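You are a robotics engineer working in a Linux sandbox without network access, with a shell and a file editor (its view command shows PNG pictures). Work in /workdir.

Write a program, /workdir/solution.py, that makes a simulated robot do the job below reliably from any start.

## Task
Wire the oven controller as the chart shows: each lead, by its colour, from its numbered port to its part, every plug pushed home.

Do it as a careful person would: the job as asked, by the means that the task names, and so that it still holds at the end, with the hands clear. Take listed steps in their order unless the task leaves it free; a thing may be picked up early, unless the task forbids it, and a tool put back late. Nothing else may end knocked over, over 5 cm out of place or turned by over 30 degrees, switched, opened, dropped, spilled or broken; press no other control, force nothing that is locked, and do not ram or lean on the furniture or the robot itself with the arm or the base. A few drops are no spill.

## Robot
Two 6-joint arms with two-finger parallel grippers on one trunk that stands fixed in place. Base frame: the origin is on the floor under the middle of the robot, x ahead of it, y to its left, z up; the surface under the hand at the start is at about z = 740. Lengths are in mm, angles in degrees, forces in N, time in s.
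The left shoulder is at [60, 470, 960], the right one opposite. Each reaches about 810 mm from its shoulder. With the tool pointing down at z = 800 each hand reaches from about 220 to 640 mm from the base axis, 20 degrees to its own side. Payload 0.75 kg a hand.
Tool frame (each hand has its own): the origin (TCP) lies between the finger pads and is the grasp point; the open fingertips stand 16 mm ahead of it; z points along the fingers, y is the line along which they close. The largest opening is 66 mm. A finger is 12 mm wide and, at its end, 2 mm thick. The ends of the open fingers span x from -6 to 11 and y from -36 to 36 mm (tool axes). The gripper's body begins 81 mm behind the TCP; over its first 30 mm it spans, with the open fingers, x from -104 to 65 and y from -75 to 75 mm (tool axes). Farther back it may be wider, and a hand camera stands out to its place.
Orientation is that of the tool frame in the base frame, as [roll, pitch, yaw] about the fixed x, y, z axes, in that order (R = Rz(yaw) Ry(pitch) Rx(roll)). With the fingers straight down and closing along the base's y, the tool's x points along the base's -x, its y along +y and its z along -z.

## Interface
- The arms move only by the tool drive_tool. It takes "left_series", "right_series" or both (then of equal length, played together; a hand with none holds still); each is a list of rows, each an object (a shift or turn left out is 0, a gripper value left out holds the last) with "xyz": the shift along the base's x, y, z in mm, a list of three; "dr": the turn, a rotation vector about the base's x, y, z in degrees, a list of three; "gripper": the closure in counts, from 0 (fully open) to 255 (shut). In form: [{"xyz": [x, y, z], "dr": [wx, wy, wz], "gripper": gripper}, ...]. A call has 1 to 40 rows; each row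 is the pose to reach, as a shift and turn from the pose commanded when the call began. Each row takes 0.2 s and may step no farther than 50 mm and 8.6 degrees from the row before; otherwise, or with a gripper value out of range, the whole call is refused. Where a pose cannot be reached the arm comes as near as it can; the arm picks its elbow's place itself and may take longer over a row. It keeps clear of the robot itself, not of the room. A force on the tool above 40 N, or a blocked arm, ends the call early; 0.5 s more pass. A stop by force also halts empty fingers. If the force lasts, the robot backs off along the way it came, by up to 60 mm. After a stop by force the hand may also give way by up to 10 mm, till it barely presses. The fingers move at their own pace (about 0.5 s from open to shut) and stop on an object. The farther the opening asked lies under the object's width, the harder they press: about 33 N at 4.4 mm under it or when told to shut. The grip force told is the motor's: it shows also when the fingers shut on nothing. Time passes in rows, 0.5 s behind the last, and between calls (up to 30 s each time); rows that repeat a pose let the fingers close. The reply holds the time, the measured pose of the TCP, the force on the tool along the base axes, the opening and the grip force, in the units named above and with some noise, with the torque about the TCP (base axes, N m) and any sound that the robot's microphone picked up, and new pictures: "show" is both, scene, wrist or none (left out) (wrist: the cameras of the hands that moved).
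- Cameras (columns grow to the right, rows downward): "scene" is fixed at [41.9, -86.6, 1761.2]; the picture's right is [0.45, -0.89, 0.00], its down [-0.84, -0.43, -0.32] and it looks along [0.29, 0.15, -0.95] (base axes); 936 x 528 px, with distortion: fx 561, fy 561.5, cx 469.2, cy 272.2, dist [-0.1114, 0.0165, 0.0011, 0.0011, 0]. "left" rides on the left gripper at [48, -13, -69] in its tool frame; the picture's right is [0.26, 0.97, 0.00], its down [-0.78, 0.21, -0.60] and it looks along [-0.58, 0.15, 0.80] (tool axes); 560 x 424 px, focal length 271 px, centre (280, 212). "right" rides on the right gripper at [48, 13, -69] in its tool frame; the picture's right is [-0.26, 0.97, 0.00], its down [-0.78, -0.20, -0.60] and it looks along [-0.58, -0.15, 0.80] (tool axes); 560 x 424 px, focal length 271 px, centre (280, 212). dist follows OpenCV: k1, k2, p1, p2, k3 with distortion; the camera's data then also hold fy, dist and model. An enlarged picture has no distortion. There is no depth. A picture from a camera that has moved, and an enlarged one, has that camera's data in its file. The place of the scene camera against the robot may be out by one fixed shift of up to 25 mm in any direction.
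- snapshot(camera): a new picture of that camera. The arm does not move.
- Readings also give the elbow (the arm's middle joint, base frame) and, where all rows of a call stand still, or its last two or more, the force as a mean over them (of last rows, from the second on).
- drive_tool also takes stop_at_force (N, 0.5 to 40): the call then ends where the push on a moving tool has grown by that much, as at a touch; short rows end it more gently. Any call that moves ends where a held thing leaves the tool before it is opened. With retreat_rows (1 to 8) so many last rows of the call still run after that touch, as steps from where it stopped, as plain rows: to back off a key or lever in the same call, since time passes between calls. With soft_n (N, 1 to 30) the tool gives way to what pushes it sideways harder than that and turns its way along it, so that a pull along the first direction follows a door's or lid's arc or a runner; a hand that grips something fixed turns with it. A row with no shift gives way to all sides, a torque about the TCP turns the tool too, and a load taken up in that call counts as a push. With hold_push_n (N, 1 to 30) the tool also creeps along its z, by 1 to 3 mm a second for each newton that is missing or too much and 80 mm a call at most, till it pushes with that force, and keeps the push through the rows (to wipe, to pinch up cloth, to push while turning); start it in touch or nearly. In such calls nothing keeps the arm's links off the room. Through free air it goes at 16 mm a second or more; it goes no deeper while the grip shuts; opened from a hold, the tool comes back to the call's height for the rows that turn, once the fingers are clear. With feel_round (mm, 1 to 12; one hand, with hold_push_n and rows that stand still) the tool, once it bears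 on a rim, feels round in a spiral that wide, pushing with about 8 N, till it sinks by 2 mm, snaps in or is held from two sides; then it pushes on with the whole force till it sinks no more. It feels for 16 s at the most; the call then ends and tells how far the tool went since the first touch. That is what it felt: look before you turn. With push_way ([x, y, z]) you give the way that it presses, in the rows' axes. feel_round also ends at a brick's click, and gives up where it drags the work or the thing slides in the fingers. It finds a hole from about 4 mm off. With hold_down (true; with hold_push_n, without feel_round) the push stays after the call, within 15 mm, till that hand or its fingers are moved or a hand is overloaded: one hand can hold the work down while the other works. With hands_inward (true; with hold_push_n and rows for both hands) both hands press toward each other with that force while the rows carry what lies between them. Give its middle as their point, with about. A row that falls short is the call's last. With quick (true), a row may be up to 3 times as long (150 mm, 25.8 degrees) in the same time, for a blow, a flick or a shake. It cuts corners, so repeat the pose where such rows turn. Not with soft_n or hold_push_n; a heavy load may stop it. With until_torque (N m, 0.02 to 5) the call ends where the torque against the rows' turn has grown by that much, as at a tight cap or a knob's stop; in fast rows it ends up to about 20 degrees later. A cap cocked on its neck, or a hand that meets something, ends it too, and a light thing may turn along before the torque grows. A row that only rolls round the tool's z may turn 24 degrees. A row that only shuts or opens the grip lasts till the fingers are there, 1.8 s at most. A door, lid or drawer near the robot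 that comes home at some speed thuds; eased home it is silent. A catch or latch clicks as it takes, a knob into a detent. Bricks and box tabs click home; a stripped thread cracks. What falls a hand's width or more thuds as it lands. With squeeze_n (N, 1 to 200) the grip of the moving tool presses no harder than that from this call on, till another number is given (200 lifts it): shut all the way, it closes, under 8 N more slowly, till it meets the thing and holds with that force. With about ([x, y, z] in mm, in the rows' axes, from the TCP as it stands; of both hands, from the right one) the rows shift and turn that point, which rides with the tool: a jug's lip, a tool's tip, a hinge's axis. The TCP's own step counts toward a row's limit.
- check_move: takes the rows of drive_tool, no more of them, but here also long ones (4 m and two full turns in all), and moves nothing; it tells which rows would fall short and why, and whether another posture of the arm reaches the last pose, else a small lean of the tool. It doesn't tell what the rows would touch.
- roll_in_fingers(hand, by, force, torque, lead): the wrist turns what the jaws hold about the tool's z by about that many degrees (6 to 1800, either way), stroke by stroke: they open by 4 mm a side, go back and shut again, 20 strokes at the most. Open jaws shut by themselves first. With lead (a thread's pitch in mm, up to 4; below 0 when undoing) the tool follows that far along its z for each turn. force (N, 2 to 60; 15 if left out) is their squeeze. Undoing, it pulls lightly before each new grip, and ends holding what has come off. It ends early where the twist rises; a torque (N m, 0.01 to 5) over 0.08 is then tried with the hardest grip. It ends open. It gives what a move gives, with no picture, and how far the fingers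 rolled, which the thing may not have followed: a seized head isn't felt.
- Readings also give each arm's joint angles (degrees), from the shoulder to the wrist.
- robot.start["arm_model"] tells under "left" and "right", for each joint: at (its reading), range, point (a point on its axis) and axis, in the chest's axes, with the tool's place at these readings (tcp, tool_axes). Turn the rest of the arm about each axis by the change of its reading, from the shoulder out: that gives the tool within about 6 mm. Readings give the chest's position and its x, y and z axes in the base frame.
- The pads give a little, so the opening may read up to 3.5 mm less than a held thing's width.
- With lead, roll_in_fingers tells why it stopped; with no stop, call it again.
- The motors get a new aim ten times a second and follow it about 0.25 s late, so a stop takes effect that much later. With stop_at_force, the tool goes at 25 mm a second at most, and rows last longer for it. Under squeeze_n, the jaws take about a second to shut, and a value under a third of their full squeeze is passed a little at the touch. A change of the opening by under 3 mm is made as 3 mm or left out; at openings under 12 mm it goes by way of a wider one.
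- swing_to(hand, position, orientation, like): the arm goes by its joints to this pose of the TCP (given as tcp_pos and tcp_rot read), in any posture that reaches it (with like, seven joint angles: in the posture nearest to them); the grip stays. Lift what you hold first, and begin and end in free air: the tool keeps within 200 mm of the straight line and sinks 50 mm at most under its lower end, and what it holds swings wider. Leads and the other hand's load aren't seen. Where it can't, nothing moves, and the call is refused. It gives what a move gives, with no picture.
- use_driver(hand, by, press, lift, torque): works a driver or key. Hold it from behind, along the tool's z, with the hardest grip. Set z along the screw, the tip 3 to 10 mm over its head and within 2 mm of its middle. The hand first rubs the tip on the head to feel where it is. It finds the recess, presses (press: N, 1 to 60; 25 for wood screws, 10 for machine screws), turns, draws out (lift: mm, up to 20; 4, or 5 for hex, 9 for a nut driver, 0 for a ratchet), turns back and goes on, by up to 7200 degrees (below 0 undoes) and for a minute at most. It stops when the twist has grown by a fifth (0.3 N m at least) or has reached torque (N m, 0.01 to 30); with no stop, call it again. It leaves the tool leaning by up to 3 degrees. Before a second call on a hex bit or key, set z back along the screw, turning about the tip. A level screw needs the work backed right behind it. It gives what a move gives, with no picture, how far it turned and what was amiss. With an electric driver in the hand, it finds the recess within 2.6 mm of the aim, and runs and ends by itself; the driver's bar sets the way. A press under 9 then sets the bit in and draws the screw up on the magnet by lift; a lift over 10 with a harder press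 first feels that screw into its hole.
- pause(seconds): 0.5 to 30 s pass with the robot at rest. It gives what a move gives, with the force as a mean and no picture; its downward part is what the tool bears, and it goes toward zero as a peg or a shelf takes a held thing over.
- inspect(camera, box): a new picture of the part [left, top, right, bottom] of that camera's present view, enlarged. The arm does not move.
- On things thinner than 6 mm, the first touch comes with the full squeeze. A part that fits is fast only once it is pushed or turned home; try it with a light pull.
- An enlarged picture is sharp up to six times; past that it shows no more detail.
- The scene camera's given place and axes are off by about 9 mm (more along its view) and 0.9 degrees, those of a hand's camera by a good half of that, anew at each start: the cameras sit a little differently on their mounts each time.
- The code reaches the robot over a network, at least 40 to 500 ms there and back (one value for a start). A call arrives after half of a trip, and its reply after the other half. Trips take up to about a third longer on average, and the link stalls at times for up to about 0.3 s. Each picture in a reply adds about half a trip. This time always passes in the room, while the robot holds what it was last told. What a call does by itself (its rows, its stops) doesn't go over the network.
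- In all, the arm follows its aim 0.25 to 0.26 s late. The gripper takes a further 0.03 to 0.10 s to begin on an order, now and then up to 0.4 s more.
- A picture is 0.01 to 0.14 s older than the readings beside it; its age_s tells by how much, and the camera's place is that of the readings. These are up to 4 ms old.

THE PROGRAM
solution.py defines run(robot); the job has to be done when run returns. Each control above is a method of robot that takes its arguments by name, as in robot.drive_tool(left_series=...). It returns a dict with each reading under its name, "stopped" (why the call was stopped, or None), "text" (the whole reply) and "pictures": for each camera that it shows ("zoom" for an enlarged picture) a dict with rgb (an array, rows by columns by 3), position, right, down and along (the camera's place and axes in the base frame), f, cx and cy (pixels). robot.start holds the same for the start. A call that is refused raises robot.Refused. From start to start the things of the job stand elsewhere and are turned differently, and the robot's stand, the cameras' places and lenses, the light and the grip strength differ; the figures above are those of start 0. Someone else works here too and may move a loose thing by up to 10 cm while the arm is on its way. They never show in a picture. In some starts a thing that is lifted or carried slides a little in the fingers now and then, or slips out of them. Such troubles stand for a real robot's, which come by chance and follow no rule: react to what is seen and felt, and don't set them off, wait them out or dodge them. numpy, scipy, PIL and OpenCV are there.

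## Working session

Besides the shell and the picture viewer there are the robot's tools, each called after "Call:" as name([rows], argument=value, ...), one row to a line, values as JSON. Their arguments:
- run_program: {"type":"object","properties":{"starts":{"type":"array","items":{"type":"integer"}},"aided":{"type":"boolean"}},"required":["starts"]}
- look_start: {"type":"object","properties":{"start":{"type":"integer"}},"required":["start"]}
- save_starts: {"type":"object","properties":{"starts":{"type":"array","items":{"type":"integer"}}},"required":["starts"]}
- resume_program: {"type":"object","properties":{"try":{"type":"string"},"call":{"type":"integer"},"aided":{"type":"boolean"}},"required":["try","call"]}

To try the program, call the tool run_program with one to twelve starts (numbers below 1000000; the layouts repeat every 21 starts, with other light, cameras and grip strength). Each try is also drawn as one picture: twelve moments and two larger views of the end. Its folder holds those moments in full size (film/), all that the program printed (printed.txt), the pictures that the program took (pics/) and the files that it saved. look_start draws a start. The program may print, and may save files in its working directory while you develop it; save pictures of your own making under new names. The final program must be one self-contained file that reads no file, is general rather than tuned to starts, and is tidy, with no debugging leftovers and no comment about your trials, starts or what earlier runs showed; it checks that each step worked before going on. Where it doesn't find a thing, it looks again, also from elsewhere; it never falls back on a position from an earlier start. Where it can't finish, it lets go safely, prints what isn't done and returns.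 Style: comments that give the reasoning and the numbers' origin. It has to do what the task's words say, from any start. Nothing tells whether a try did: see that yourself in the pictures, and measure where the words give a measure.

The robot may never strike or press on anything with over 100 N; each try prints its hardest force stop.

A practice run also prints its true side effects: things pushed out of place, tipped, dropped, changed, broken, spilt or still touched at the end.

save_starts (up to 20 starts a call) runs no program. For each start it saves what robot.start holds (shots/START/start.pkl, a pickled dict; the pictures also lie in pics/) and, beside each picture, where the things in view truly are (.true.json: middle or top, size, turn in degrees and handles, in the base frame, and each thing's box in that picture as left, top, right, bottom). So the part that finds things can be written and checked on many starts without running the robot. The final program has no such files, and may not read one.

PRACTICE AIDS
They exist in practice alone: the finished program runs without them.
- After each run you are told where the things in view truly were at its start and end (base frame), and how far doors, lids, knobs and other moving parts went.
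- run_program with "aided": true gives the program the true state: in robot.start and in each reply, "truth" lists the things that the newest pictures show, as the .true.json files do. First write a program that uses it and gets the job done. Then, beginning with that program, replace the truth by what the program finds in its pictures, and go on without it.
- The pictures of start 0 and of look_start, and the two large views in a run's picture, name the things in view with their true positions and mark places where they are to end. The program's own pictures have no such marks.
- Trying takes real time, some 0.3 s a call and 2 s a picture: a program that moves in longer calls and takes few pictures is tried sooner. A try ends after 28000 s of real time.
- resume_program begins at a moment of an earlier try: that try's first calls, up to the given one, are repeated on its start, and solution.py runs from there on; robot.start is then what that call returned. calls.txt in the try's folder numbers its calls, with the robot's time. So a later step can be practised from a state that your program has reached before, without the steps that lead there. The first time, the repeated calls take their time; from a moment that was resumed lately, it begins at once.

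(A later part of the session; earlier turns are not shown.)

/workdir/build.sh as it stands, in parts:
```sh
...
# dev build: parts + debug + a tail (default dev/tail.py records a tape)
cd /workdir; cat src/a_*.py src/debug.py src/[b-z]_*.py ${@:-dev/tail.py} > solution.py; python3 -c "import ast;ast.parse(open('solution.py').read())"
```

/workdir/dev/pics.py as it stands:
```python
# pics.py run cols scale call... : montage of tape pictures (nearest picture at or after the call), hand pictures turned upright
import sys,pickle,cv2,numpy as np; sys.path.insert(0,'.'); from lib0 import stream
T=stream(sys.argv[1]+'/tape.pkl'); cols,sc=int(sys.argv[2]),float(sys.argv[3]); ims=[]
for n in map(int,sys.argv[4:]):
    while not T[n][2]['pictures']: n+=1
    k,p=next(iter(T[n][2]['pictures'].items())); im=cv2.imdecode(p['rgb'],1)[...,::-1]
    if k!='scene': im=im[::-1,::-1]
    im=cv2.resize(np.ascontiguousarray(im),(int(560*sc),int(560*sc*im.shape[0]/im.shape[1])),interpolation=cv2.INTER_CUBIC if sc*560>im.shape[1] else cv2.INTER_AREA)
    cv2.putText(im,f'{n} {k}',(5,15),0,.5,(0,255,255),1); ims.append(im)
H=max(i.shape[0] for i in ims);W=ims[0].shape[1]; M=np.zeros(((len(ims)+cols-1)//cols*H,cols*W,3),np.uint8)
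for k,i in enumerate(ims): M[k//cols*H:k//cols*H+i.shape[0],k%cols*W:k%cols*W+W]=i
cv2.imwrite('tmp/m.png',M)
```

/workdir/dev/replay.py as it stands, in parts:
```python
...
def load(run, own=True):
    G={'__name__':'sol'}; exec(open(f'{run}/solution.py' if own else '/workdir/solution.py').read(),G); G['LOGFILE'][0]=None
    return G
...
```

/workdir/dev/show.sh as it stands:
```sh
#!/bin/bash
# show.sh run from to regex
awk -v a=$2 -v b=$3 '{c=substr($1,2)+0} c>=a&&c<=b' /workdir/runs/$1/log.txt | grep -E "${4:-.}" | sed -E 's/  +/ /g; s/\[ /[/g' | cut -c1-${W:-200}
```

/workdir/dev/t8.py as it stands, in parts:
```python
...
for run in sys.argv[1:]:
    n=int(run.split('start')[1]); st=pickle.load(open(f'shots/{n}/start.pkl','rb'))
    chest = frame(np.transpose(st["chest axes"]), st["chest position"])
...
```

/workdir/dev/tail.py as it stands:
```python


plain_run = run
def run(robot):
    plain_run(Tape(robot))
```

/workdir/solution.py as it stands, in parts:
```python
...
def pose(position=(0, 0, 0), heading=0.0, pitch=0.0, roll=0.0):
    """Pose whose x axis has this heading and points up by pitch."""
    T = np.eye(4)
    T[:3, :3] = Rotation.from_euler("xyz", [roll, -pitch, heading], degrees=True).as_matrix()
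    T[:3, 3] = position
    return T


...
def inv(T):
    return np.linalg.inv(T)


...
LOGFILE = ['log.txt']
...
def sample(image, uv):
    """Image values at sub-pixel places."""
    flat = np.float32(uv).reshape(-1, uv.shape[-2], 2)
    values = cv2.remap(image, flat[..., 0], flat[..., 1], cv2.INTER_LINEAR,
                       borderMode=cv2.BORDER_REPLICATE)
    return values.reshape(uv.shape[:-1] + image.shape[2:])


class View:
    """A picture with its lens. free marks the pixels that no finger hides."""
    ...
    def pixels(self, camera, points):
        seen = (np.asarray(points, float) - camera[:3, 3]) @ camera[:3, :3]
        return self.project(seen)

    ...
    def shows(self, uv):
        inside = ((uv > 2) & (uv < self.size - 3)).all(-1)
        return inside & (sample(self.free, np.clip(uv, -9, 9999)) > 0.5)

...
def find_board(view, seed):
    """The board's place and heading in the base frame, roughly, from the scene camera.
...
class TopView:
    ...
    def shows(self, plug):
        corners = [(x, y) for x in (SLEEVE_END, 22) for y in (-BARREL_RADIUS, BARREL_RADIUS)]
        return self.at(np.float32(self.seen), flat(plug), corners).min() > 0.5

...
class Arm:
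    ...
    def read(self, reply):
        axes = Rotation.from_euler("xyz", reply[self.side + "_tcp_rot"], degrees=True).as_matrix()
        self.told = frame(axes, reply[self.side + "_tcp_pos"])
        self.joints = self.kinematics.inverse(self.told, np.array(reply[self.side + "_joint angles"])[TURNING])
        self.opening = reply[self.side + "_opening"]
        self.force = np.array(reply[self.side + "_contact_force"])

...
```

View /workdir/runs/014_start6/film.png

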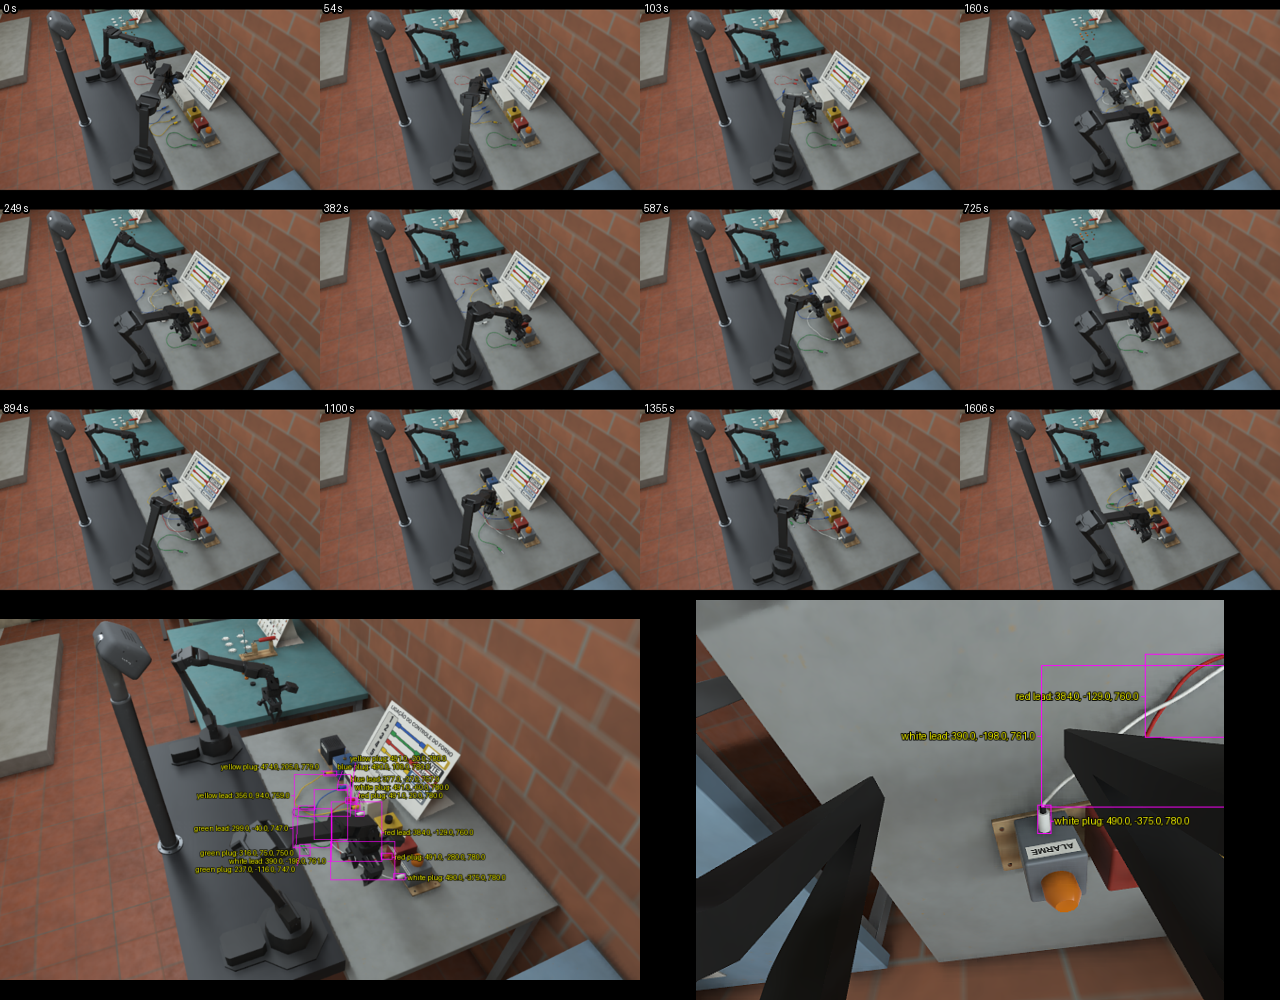

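```bash
cd /workdir && ls -la runs/*/tape.pkl | awk '{print $5,$9}'; python3 dev/pics.py runs/014_start10 3 0.75 629 631 672 674 703 705 739 741 774; dev/show.sh 014_start10 640 666 'miss|TROUBLE|send' | cut -c1-170 | tail -12
```

```text
14665414 runs/011_start0/tape.pkl
24516390 runs/011_start11/tape.pkl
13230199 runs/011_start3/tape.pkl
4680571 runs/012_start0/tape.pkl
21257537 runs/012_start11/tape.pkl
27426884 runs/012_start7/tape.pkl
38337368 runs/014_start10/tape.pkl
37495409 runs/014_start2/tape.pkl
[661 836s] send right 2 [-88.39 -358.67 120.41] q [31. 17. 111. -22. 38. 47.] lag [-1.67 -1.79 0.38 -0.97 0.39 -1.24] F [10.5 18.7 -6.1] 12.5 
[661 836s] miss [0.5 0. -0.07 -1.54 6.41 0.37]
[662 837s] send right 2 [-81.04 -371.51 119.94] q [28. 17. 111. -19. 36. 39.] lag [-2.31 -1.79 0.39 -2.18 0.59 -0.3 ] F [9. 22.5 -6.2] 12.5 
[662 837s] miss [1. 0.28 0.64 -3.39 10.28 -0.08]
[663 840s] send right 11 [-206.5 -110.85 46.17] q [68. 45. 77. -33. 61. 127.] lag [0.03 -0.1 0.05 -0.07 -0.37 0.01] F [1.3 2.2 3.9] 12.5 
[663 840s] miss [-2.13 -1.13 -1.33 19.91 -16.64 -1.73]
[664 841s] send right 1 [-206.78 -110.64 45.4 ] q [68. 45. 78. -33. 61. 127.] lag [0.02 -0.13 -0.03 -0.11 -0.18 0.04] F [2. 3.2 3.7] 22.6 
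[665 842s] send right 3 [-199.03 -114.53 90.03] q [67. 41. 76. -32. 66. 125.] lag [-0.3 -2.66 -0.6 0.42 0.17 -0.3 ] F [-0.4 0.1 -6.5] 22.6 
[665 842s] miss [0.22 -0.45 -1.52 15.25 -7.01 1.35]
[665 842s] TROUBLE the right hand was held back
[666 847s] send right 22 [-166.71 -178.67 200. ] q [50. 28. 74. -5. 79. -0.] lag [-0.04 -2.25 -0.1 -0.23 0.21 0.05] F [8.8 11.1 -1.8] 66.0 
[666 847s] miss [0.23 0.03 -1.95 13.96 -11.75 -0. ]
```

View /workdir/tmp/m.png

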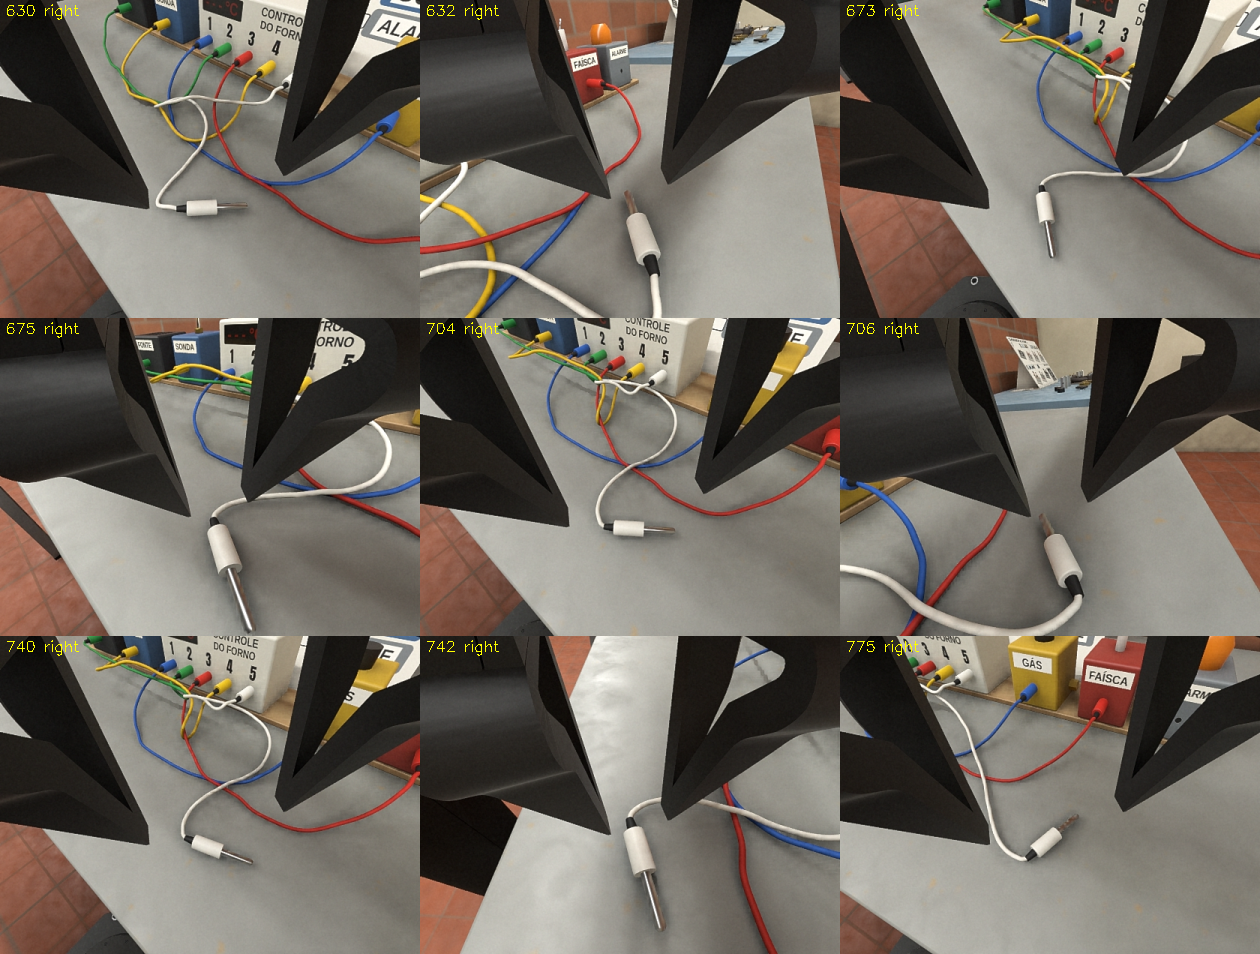

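```bash
cd /workdir && python3 dev/pics.py runs/014_start2 3 0.75 205 207 326 328 343 345 606 608 645; dev/show.sh 014_start2 327 342 'miss|TROUBLE|send|cords' | cut -c1-150 | tail -18; dev/show.sh 014_start2 640 648 'barrel|TROUBLE' | cut -c1-150
```

```text
[332 396s] send right 1 [-125.6 -242.26 35.14] q [41. 30. 107. -20. 37. 85.] lag [0.53 0.3 -0.73 -0.23 0.67 1.11] F [2.5 2. 4.6] 28.0 
[333 397s] send right 2 [-123.76 -240.97 31.13] q [41. 31. 106. -20. 38. 85.] lag [0.66 0.12 -1.27 -0.12 0.96 0.99] F [-10. -8.3 3.5] 28.0 
[333 397s] miss [-0.03 -0.01 0.1 0.11 -0.19 -0.44]
[334 398s] send right 2 [-123.49 -239.79 21.11] q [41. 33. 106. -21. 36. 86.] lag [0.71 0.44 -1.28 -0.54 0.62 1.33] F [-2. -1.4 4.8] 28.0 
[334 398s] miss [0.34 -0.18 0.04 0.38 0.99 2.04]
[335 399s] send right 1 [-123.39 -239.79 20.91] q [41. 33. 106. -21. 36. 86.] lag [0.71 0.39 -1.24 -0.53 0.6 1.22] F [-4.8 -4.8 6.7] 12.6 
[336 402s] send right 13 [-126.38 -94.64 96.67] q [53. 38. 77. -17. 57. 95.] lag [9.67 7.34 -3.14 -0.65 -7.65 5.94] F [12.7 11.4 -5.7] 12.6 stopped in
[336 402s] miss [-4.51 0.68 -6.98 60.14 -73.59 53.03]
[337 405s] send right 9 [-133.57 -236.39 62.09] q [42. 26. 107. -18. 41. 83.] lag [1.47 2.6 -0.42 -1.81 -1.07 3.27] F [1.5 3.7 5. ] 12.6 
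[337 405s] miss [0.59 -0.07 -0.19 3.52 -2.48 16.53]
[338 406s] send right 5 [-132.27 -238.92 21.57] q [41. 32. 107. -21. 35. 88.] lag [1.84 2.35 -1.47 -1.39 0.08 2.81] F [-0.6 -1.4 4.8] 12.6 
[338 406s] miss [0.52 -0.33 -0.73 4.82 -5. -1.99]
[339 407s] send right 1 [-132.36 -239.12 20.78] q [41. 32. 107. -21. 35. 88.] lag [1.84 2.23 -1.44 -1.33 0.07 2.74] F [-4.2 -5.1 3.3] 22.5 
[340 408s] send right 3 [-136.58 -238.99 62.38] q [42. 26. 108. -19. 41. 85.] lag [1.73 -0.1 -1.45 -0.6 -0. 1.79] F [-0.8 -1.9 -8.7] 22.5 
[340 408s] miss [-0.51 -0.08 -0.15 0.47 -2.12 -2.72]
[341 412s] send right 14 [-152.6 -252.09 117.59] q [35. 20. 103. 2. 57. -1.] lag [1.91 1.32 0.29 -0.99 -2.4 2.17] F [-8.4 -5. 1.2] 65.9 
[341 412s] miss [-1.43 1.54 -0.47 2.11 -3.03 -2.41]
[342 412s] TROUBLE the right hand was held back
[642 759s] barrel red [7.29 1.34 -1.25] [-1.65 -0.05 1.08 -2.05 -0.41] 31 0.4
[648 769s] TROUBLE the red plug does not sit well in the fingers
```

View /workdir/tmp/m.png

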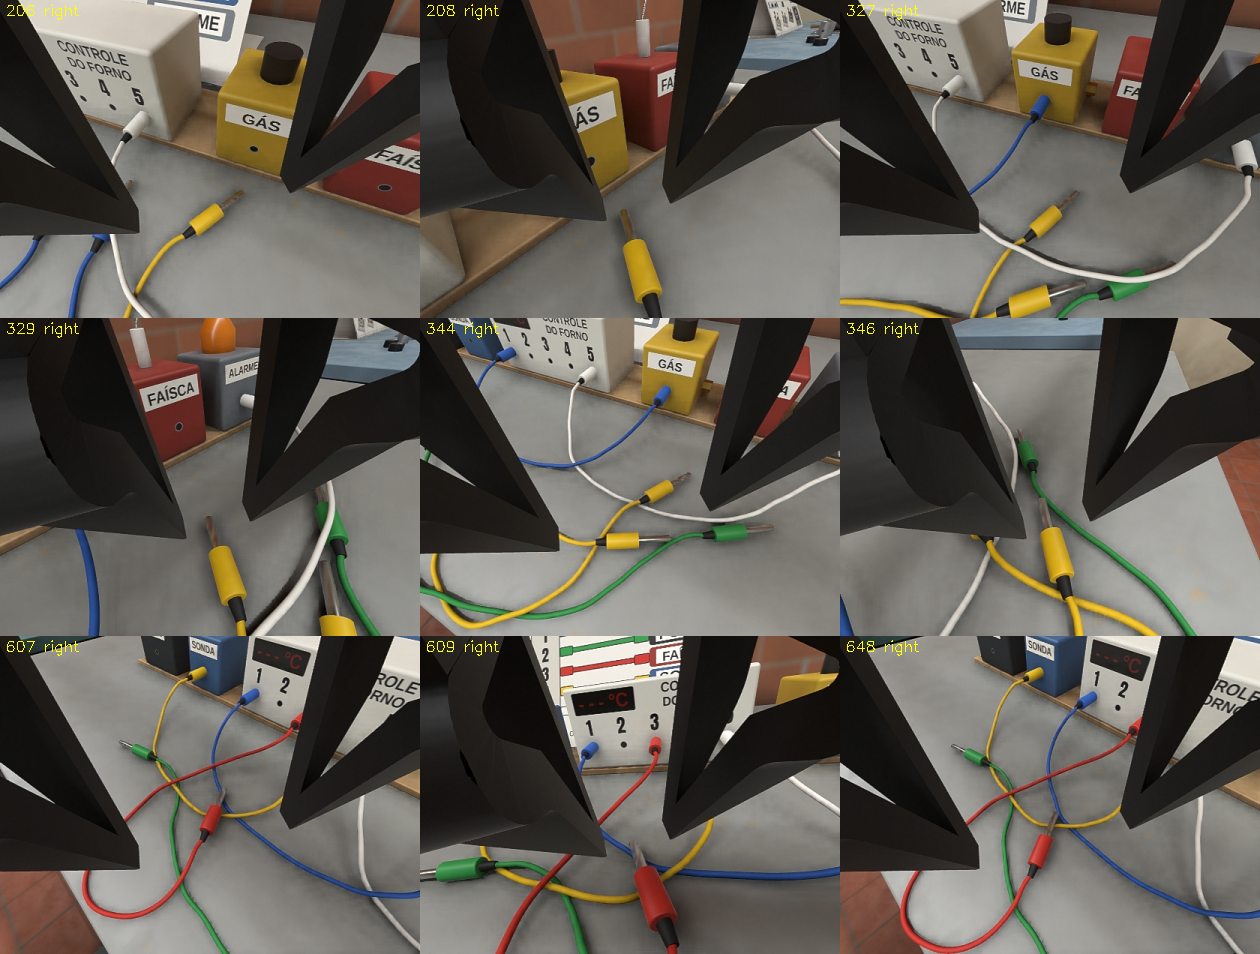

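```bash
cd /workdir
cat > dev/t38.py <<'EOF'
import pickle,sys
exec(open('solution.py').read()); LOGFILE[0]=None
log=lambda *a:0
ims=[]
for n in map(int,sys.argv[1:]):
    s=pickle.load(open(f'shots/{n}/start.pkl','rb')); v=View(s['pictures']['scene'])
    p,h=find_board(v,0); B=pose(p,h); cam=inv(B)@v.told
    xs=np.arange(200,-420,-3.); ys=np.arange(850,-900,-3.)
    G=np.stack([*np.meshgrid(xs,ys,indexing='ij'),np.zeros((len(xs),len(ys)))],-1)
    uv=np.clip(v.pixels(cam,G),-9,9999); im=np.uint8(sample(v.rgb,uv)*v.shows(uv)[...,None])[...,::-1].copy()
    for y in range(-800,801,200): cv2.line(im,(int((850-y)/3),0),(int((850-y)/3),len(xs)),(0,255,255) if y else (0,0,255),1)
    for x in (0,-200,-300): cv2.line(im,(0,int((200-x)/3)),(len(ys),int((200-x)/3)),(255,255,0),1)
    cv2.putText(im,f'{n} {p[0]:.0f} {p[1]:.0f}',(3,14),0,.5,(255,255,255),2); ims.append(im)
cv2.imwrite('tmp/m.png',np.vstack([np.hstack(ims[k:k+2]) for k in range(0,len(ims),2)]))
EOF
python3 dev/t38.py 0 1 3 5 6 8 9 10 11 13
```

```text
(no output)
```

View /workdir/tmp/m.png

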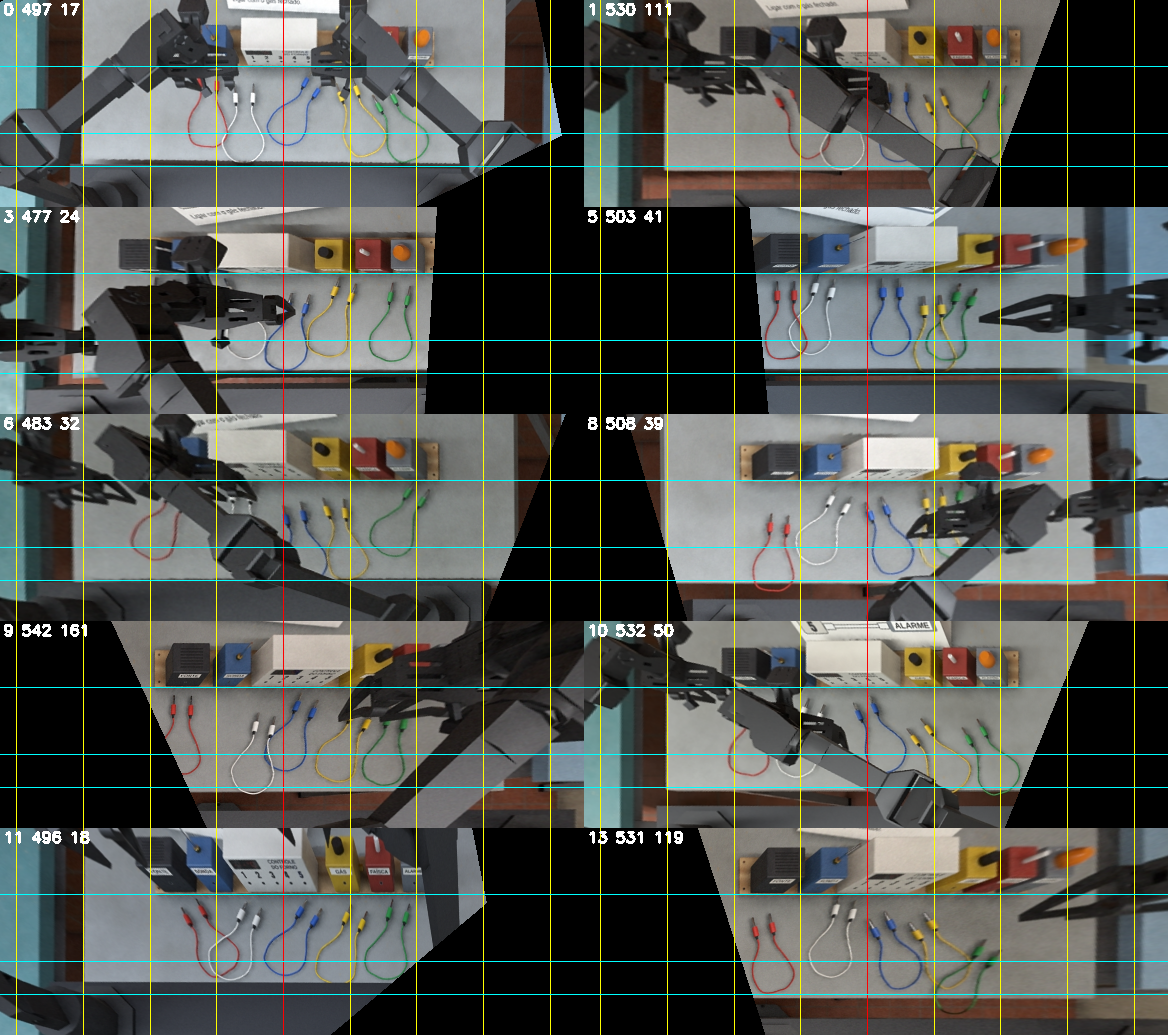

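```bash
cd /workdir && ls && wc -l src/* dev/tail.py
```

```text
build.sh
dev
lib0.py
mont.py
pics
runs
shots
solution.py
src
start0
tmp
   90 src/a_geometry.py
  159 src/b_fitting.py
  264 src/c_models.py
  153 src/d_arms.py
   47 src/debug.py
  198 src/e_seeing.py
  194 src/f_hand.py
  238 src/g_plan.py
  345 src/h_job.py
    5 dev/tail.py
 1693 total
```

```bash
cd /workdir && cat src/a_geometry.py src/debug.py src/b_fitting.py
```

```text
from collections import Counter, namedtuple
from contextlib import suppress
from itertools import combinations, permutations, product

import cv2
import numpy as np
from scipy.spatial.transform import Rotation

# ---------------------------------------------------------------- poses
# A pose is a 4 x 4 matrix. A small change of pose is six numbers: a rotation
# vector in degrees and a shift in mm.


def unit(v):
    v = np.asarray(v, float)
    return v / (np.linalg.norm(v, axis=-1, keepdims=True) + 1e-12)


def turn(rotvec):
    return Rotation.from_rotvec(np.array(rotvec, float), degrees=True).as_matrix()


def pose(position=(0, 0, 0), heading=0.0, pitch=0.0, roll=0.0):
    """Pose whose x axis has this heading and points up by pitch."""
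    T = np.eye(4)
    T[:3, :3] = Rotation.from_euler("xyz", [roll, -pitch, heading], degrees=True).as_matrix()
    T[:3, 3] = position
    return T


def frame(axes, position):
    """Pose from axes (columns) that may be a little out of square."""
    u, _, vt = np.linalg.svd(np.array(axes, float))
    T = pose(position)
    T[:3, :3] = u @ vt
    return T


def inv(T):
    return np.linalg.inv(T)


def carry(T, points):
    return np.asarray(points, float) @ T[:3, :3].T + T[:3, 3]


def nudge(T, change):
    """T turned about its own origin and shifted, in its parent's axes."""
    moved = T.copy()
    moved[:3, :3] = turn(change[:3]) @ T[:3, :3]
    moved[:3, 3] += change[3:]
    return moved


def shifted(T, shift):
    return pose(shift) @ T


def gap(goal, T):
    """The change that nudges T onto goal."""
    rotvec = Rotation.from_matrix(goal[:3, :3] @ T[:3, :3].T).as_rotvec(degrees=True)
    return np.r_[rotvec, goal[:3, 3] - T[:3, 3]]


def apart(A, B):
    return np.linalg.norm(A[:3, 3] - B[:3, 3])


def heading_of(T):
    return np.degrees(np.arctan2(T[..., 1, 0], T[..., 0, 0]))


def flat(T):
    """x, y and heading, for one pose or many."""
    return np.stack([T[..., 0, 3], T[..., 1, 3], heading_of(T)], -1)


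def pitch_of(T):
    return np.degrees(np.arcsin(np.clip(T[2, 0], -1, 1)))


def wrapped(angle):
    return (angle + 180) % 360 - 180


def spaced(a, b, count):
    """Points evenly spread between a and b, without the ends."""
    return np.linspace(np.array(a, float), np.array(b, float), count + 2)[1:-1]


import pickle, time, os
np.set_printoptions(suppress=True, precision=2, linewidth=250)
LOGFILE = ['log.txt']
NOW = dict(call=0, t=0.0, truth=None)
def log(*a):
    a = [round(float(x), 2) if isinstance(x, (float, np.floating)) else x for x in a]
    if LOGFILE[0]:
        with open(LOGFILE[0], 'a') as f: print(f"[{NOW['call']} {NOW['t']:.0f}s]", *a, file=f)
    else: print(*a)
def dump(name, thing):
    if LOGFILE[0] == 'log.txt':
        with open(name, 'ab') as f: pickle.dump(thing, f)
def record(arm, view, picture):
    view.number = NOW['call']
    dump('views.pkl', dict(n=view.number, side=arm.side, mount=arm.mount, opening=arm.opening, tool=arm.tool(), board=arm.calibration.board(), joints=arm.joints))
    log('picture', arm.side, round(view.f))
def packed(reply, fn):
    out = dict(reply)
    out['pictures'] = {k: dict(p, rgb=fn(p['rgb'])) for k, p in (reply.get('pictures') or {}).items()}
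    return out
def read_tape(name):
    out = []
    with open(name, 'rb') as f:
        while True:
            try: out.append(pickle.load(f))
            except EOFError: return out
class TapeEnd(BaseException): pass
class Tape:
    """Records the robot's replies; with a tape, plays its first calls back before going live."""
    def __init__(self, robot, tape=None, upto=None):
        self.robot, self.played = robot, read_tape(tape)[:None if upto is None else upto + 1] if tape else []
        self.Refused = robot.Refused if robot else RuntimeError
        NOW['call'] = -1
        self.start = self.call('start', {})
    def call(self, name, kw):
        NOW['call'] += 1
        if NOW['call'] < len(self.played):
            was, _, reply = self.played[NOW['call']]
            if was != name: raise TapeEnd(f'call {NOW["call"]}: {name} but tape has {was}')
            reply = packed(reply, lambda b: cv2.imdecode(b, 1))
        elif self.robot is None: raise TapeEnd('end')
        else: reply = self.robot.start if name == 'start' else getattr(self.robot, name)(**kw)
        dump('tape.pkl', (name, kw, packed(reply, lambda a: cv2.imencode('.png', a)[1])))
        NOW['t'] = reply.get('time_s', NOW['t']); NOW['truth'] = reply.get('truth') or NOW['truth']
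        return reply
    def __getattr__(self, name):
        return lambda **kw: self.call(name, kw)
# ---------------------------------------------------------------- pictures


def tone(rgb):
    """Brightness and two hue values as logarithms, so that exposure and colour
    cast only add a constant. The 12 keeps the grain of dark pixels down."""
    r, g, b = np.moveaxis(np.log(np.asarray(rgb, np.float32) + 12), -1, 0)
    return np.stack([(r + g + b) / 3, r - g, g - b], -1)


def sample(image, uv):
    """Image values at sub-pixel places."""
    flat = np.float32(uv).reshape(-1, uv.shape[-2], 2)
    values = cv2.remap(image, flat[..., 0], flat[..., 1], cv2.INTER_LINEAR,
                       borderMode=cv2.BORDER_REPLICATE)
    return values.reshape(uv.shape[:-1] + image.shape[2:])


class View:
    """A picture with its lens. free marks the pixels that no finger hides."""

    def __init__(self, picture):
        self.f = float(picture["f"])
        self.centre = np.array([picture["cx"], picture["cy"]], float)
        rgb = picture["rgb"]
        if "dist" in picture:
            lens = np.array([[self.f, 0, self.centre[0]],
                             [0, picture.get("fy", self.f), self.centre[1]], [0, 0, 1]])
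            square = lens.copy()
            square[1, 1] = self.f
            rgb = cv2.undistort(rgb, lens, np.array(picture["dist"], float), None, square)
        self.rgb = rgb.astype(np.float32)
        self.size = np.array(rgb.shape[1::-1])
        self.free = np.ones(rgb.shape[:2], np.float32)
        axes = np.column_stack([picture["right"], picture["down"], picture["along"]])
        self.told = frame(axes, picture["position"])

    def pixels(self, camera, points):
        seen = (np.asarray(points, float) - camera[:3, 3]) @ camera[:3, :3]
        return self.project(seen)

    def project(self, seen):
        return self.centre + self.f * seen[..., :2] / np.maximum(seen[..., 2:], 1e-3)

    def pixels_for(self, camera, changes, points):
        """The points' pixels for each of many changes of the camera's pose."""
        eyes, axes = camera[:3, 3] + changes[:, 3:], turn(changes[:, :3]) @ camera[:3, :3]
        return np.clip(self.project((points - eyes[:, None]) @ axes), -9, 9999)

    def rays(self, camera, uv):
        flat = (np.asarray(uv, float) - self.centre) / self.f
        return np.concatenate([flat, np.ones_like(flat[..., :1])], -1) @ camera[:3, :3].T

    def shows(self, uv):
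        inside = ((uv > 2) & (uv < self.size - 3)).all(-1)
        return inside & (sample(self.free, np.clip(uv, -9, 9999)) > 0.5)

    def tones(self):
        """Tone of each pixel against the grey that fills most of a picture: the table."""
        tones = tone(self.rgb)
        some = tones[::4, ::4][self.free[::4, ::4] > 0.5]
        grey = some[(np.hypot(some[:, 1], some[:, 2]) < 0.22) & (some[:, 0] > 4.2)]
        return tones - np.median(grey if len(grey) > 50 else some, axis=0)


class Outline:
    """Points on a thing's visible edges, each with the edge's direction, the way
    out of the thing, and how the colour changes that way (zero: unknown)."""

    def __init__(self):
        self.pieces = []

    def add(self, points, along, outward, step=(0, 0, 0), keep=True):
        columns = [np.broadcast_to(np.array(c, float), points.shape)
                   for c in (points, along, outward, unit(step))]
        self.pieces.append(np.stack(columns)[:, np.broadcast_to(keep, len(points))])

    def arrays(self):
        return np.concatenate(self.pieces, axis=1)


def find_edges(view, uv, normals, steps, reach):
    """Offset along each normal to the best edge within reach pixels, and its strength."""
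    t = np.arange(-reach - 1, reach + 1.01, 0.5)
    line = uv[:, None] + t[:, None] * normals[:, None]
    sideways = normals[:, None, ::-1] * [1, -1]
    profile = sum(sample(view.rgb, line + k * sideways) for k in (-1, 0, 1)) / 3
    slope = profile[:, 2:] - profile[:, :-2]
    strength = np.where(steps.any(1)[:, None], (slope * steps[:, None]).sum(2),
                        np.linalg.norm(slope, axis=2))
    before, here, after, t = strength[:, :-2], strength[:, 1:-1], strength[:, 2:], t[2:-2]
    peaks = np.where((here >= before) & (here > after), here, 0)
    best = np.argmax(peaks * np.exp(-0.5 * (t / (0.8 * reach + 0.5)) ** 2), axis=1)
    at = np.arange(len(uv)), best
    bend = np.minimum(before[at] - 2 * here[at] + after[at], -1e-6)
    return t[best] + np.clip(0.25 * (before[at] - after[at]) / bend, -0.5, 0.5), peaks[at]


class Fit:
    """Lays a model's outline on the edges of pictures from one camera pose.

    outline(eye) gives the model's edges as seen from eye, camera(x) the camera's
    pose in the model's frame for unknowns x, which are 0 with covariance prior
    beforehand. The search narrows through reaches (pixels). Afterwards x and
    covariance hold the result, found the count of points that lie on an edge,
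    and share their part of all that should show."""

    NOISE = 0.6  # pixels; edges scatter by 0.2, but neighbours err alike

    def __init__(self, views, outline, camera, prior, reaches, start=None):
        self.x = np.zeros(len(prior)) if start is None else np.array(start, float)
        self.covariance, self.found, self.share = prior, 0, 0.0
        belief = np.linalg.inv(prior)
        for reach in reaches:
            eye = camera(self.x)
            others = [camera(self.x + 0.01 * e) for e in np.eye(len(prior))]
            model = outline(eye[:3, 3])
            measured = [self.measure(view, model, eye, others, reach) for view in views]
            slopes, offsets, trust = (np.concatenate(m) for m in zip(*measured))
            if len(offsets) < 6:
                return
            change = np.zeros(len(prior))
            for width in np.geomspace(reach, max(reach / 4, 1.0), 6):
                weight = trust / (1 + ((offsets - slopes @ change) / width) ** 2) ** 2
                weight /= max(self.NOISE, 0.15 * reach) ** 2
                information = slopes.T @ (weight[:, None] * slopes) + belief
                change = np.linalg.solve(information, slopes.T @ (weight * offsets) - belief @ self.x)
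            self.x = self.x + change
        on_edge = (np.abs(offsets - slopes @ change) < 1.0) & (trust > 0.3)
        self.covariance = np.linalg.inv(information)
        self.found, self.share = int(on_edge.sum()), float(on_edge.mean())

    @staticmethod
    def measure(view, model, eye, others, reach):
        points, along, outward, steps = model[:, view.shows(view.pixels(eye, model[0]))]
        if not len(points):
            return np.zeros((0, len(others))), np.zeros(0), np.zeros(0)
        uv = view.pixels(eye, points)
        normals = unit(view.pixels(eye, points + 0.1 * along) - uv)[:, ::-1] * [1, -1]
        normals *= np.sign(((view.pixels(eye, points + 0.1 * outward) - uv) * normals).sum(1))[:, None]
        offsets, strength = find_edges(view, uv, normals, steps, reach)
        slopes = np.stack([((view.pixels(o, points) - uv) * normals).sum(1) for o in others], 1)
        # Grain alone makes slopes of up to 4 grey levels a pixel.
        return slopes / 0.01, offsets, np.clip(strength / 4 - 1, 0, 1)


def search(score, spread, rounds, seed=0):
    """Best x of score(many x), by drawing ever closer round the best so far."""
    random = np.random.default_rng(seed)
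    best = np.zeros((1, len(spread)))
    for scale, count in rounds:
        drawn = best[random.integers(len(best), size=count)]
        x = np.vstack([best, drawn + random.normal(size=drawn.shape) * spread * scale])
        scores = np.concatenate([score(part) for part in np.array_split(x, 1 + len(x) // 500)])
        order = np.argsort(-scores)
        best = x[order[:max(3, int(25 * scale))]]
    return best[0], scores[order[0]]
```

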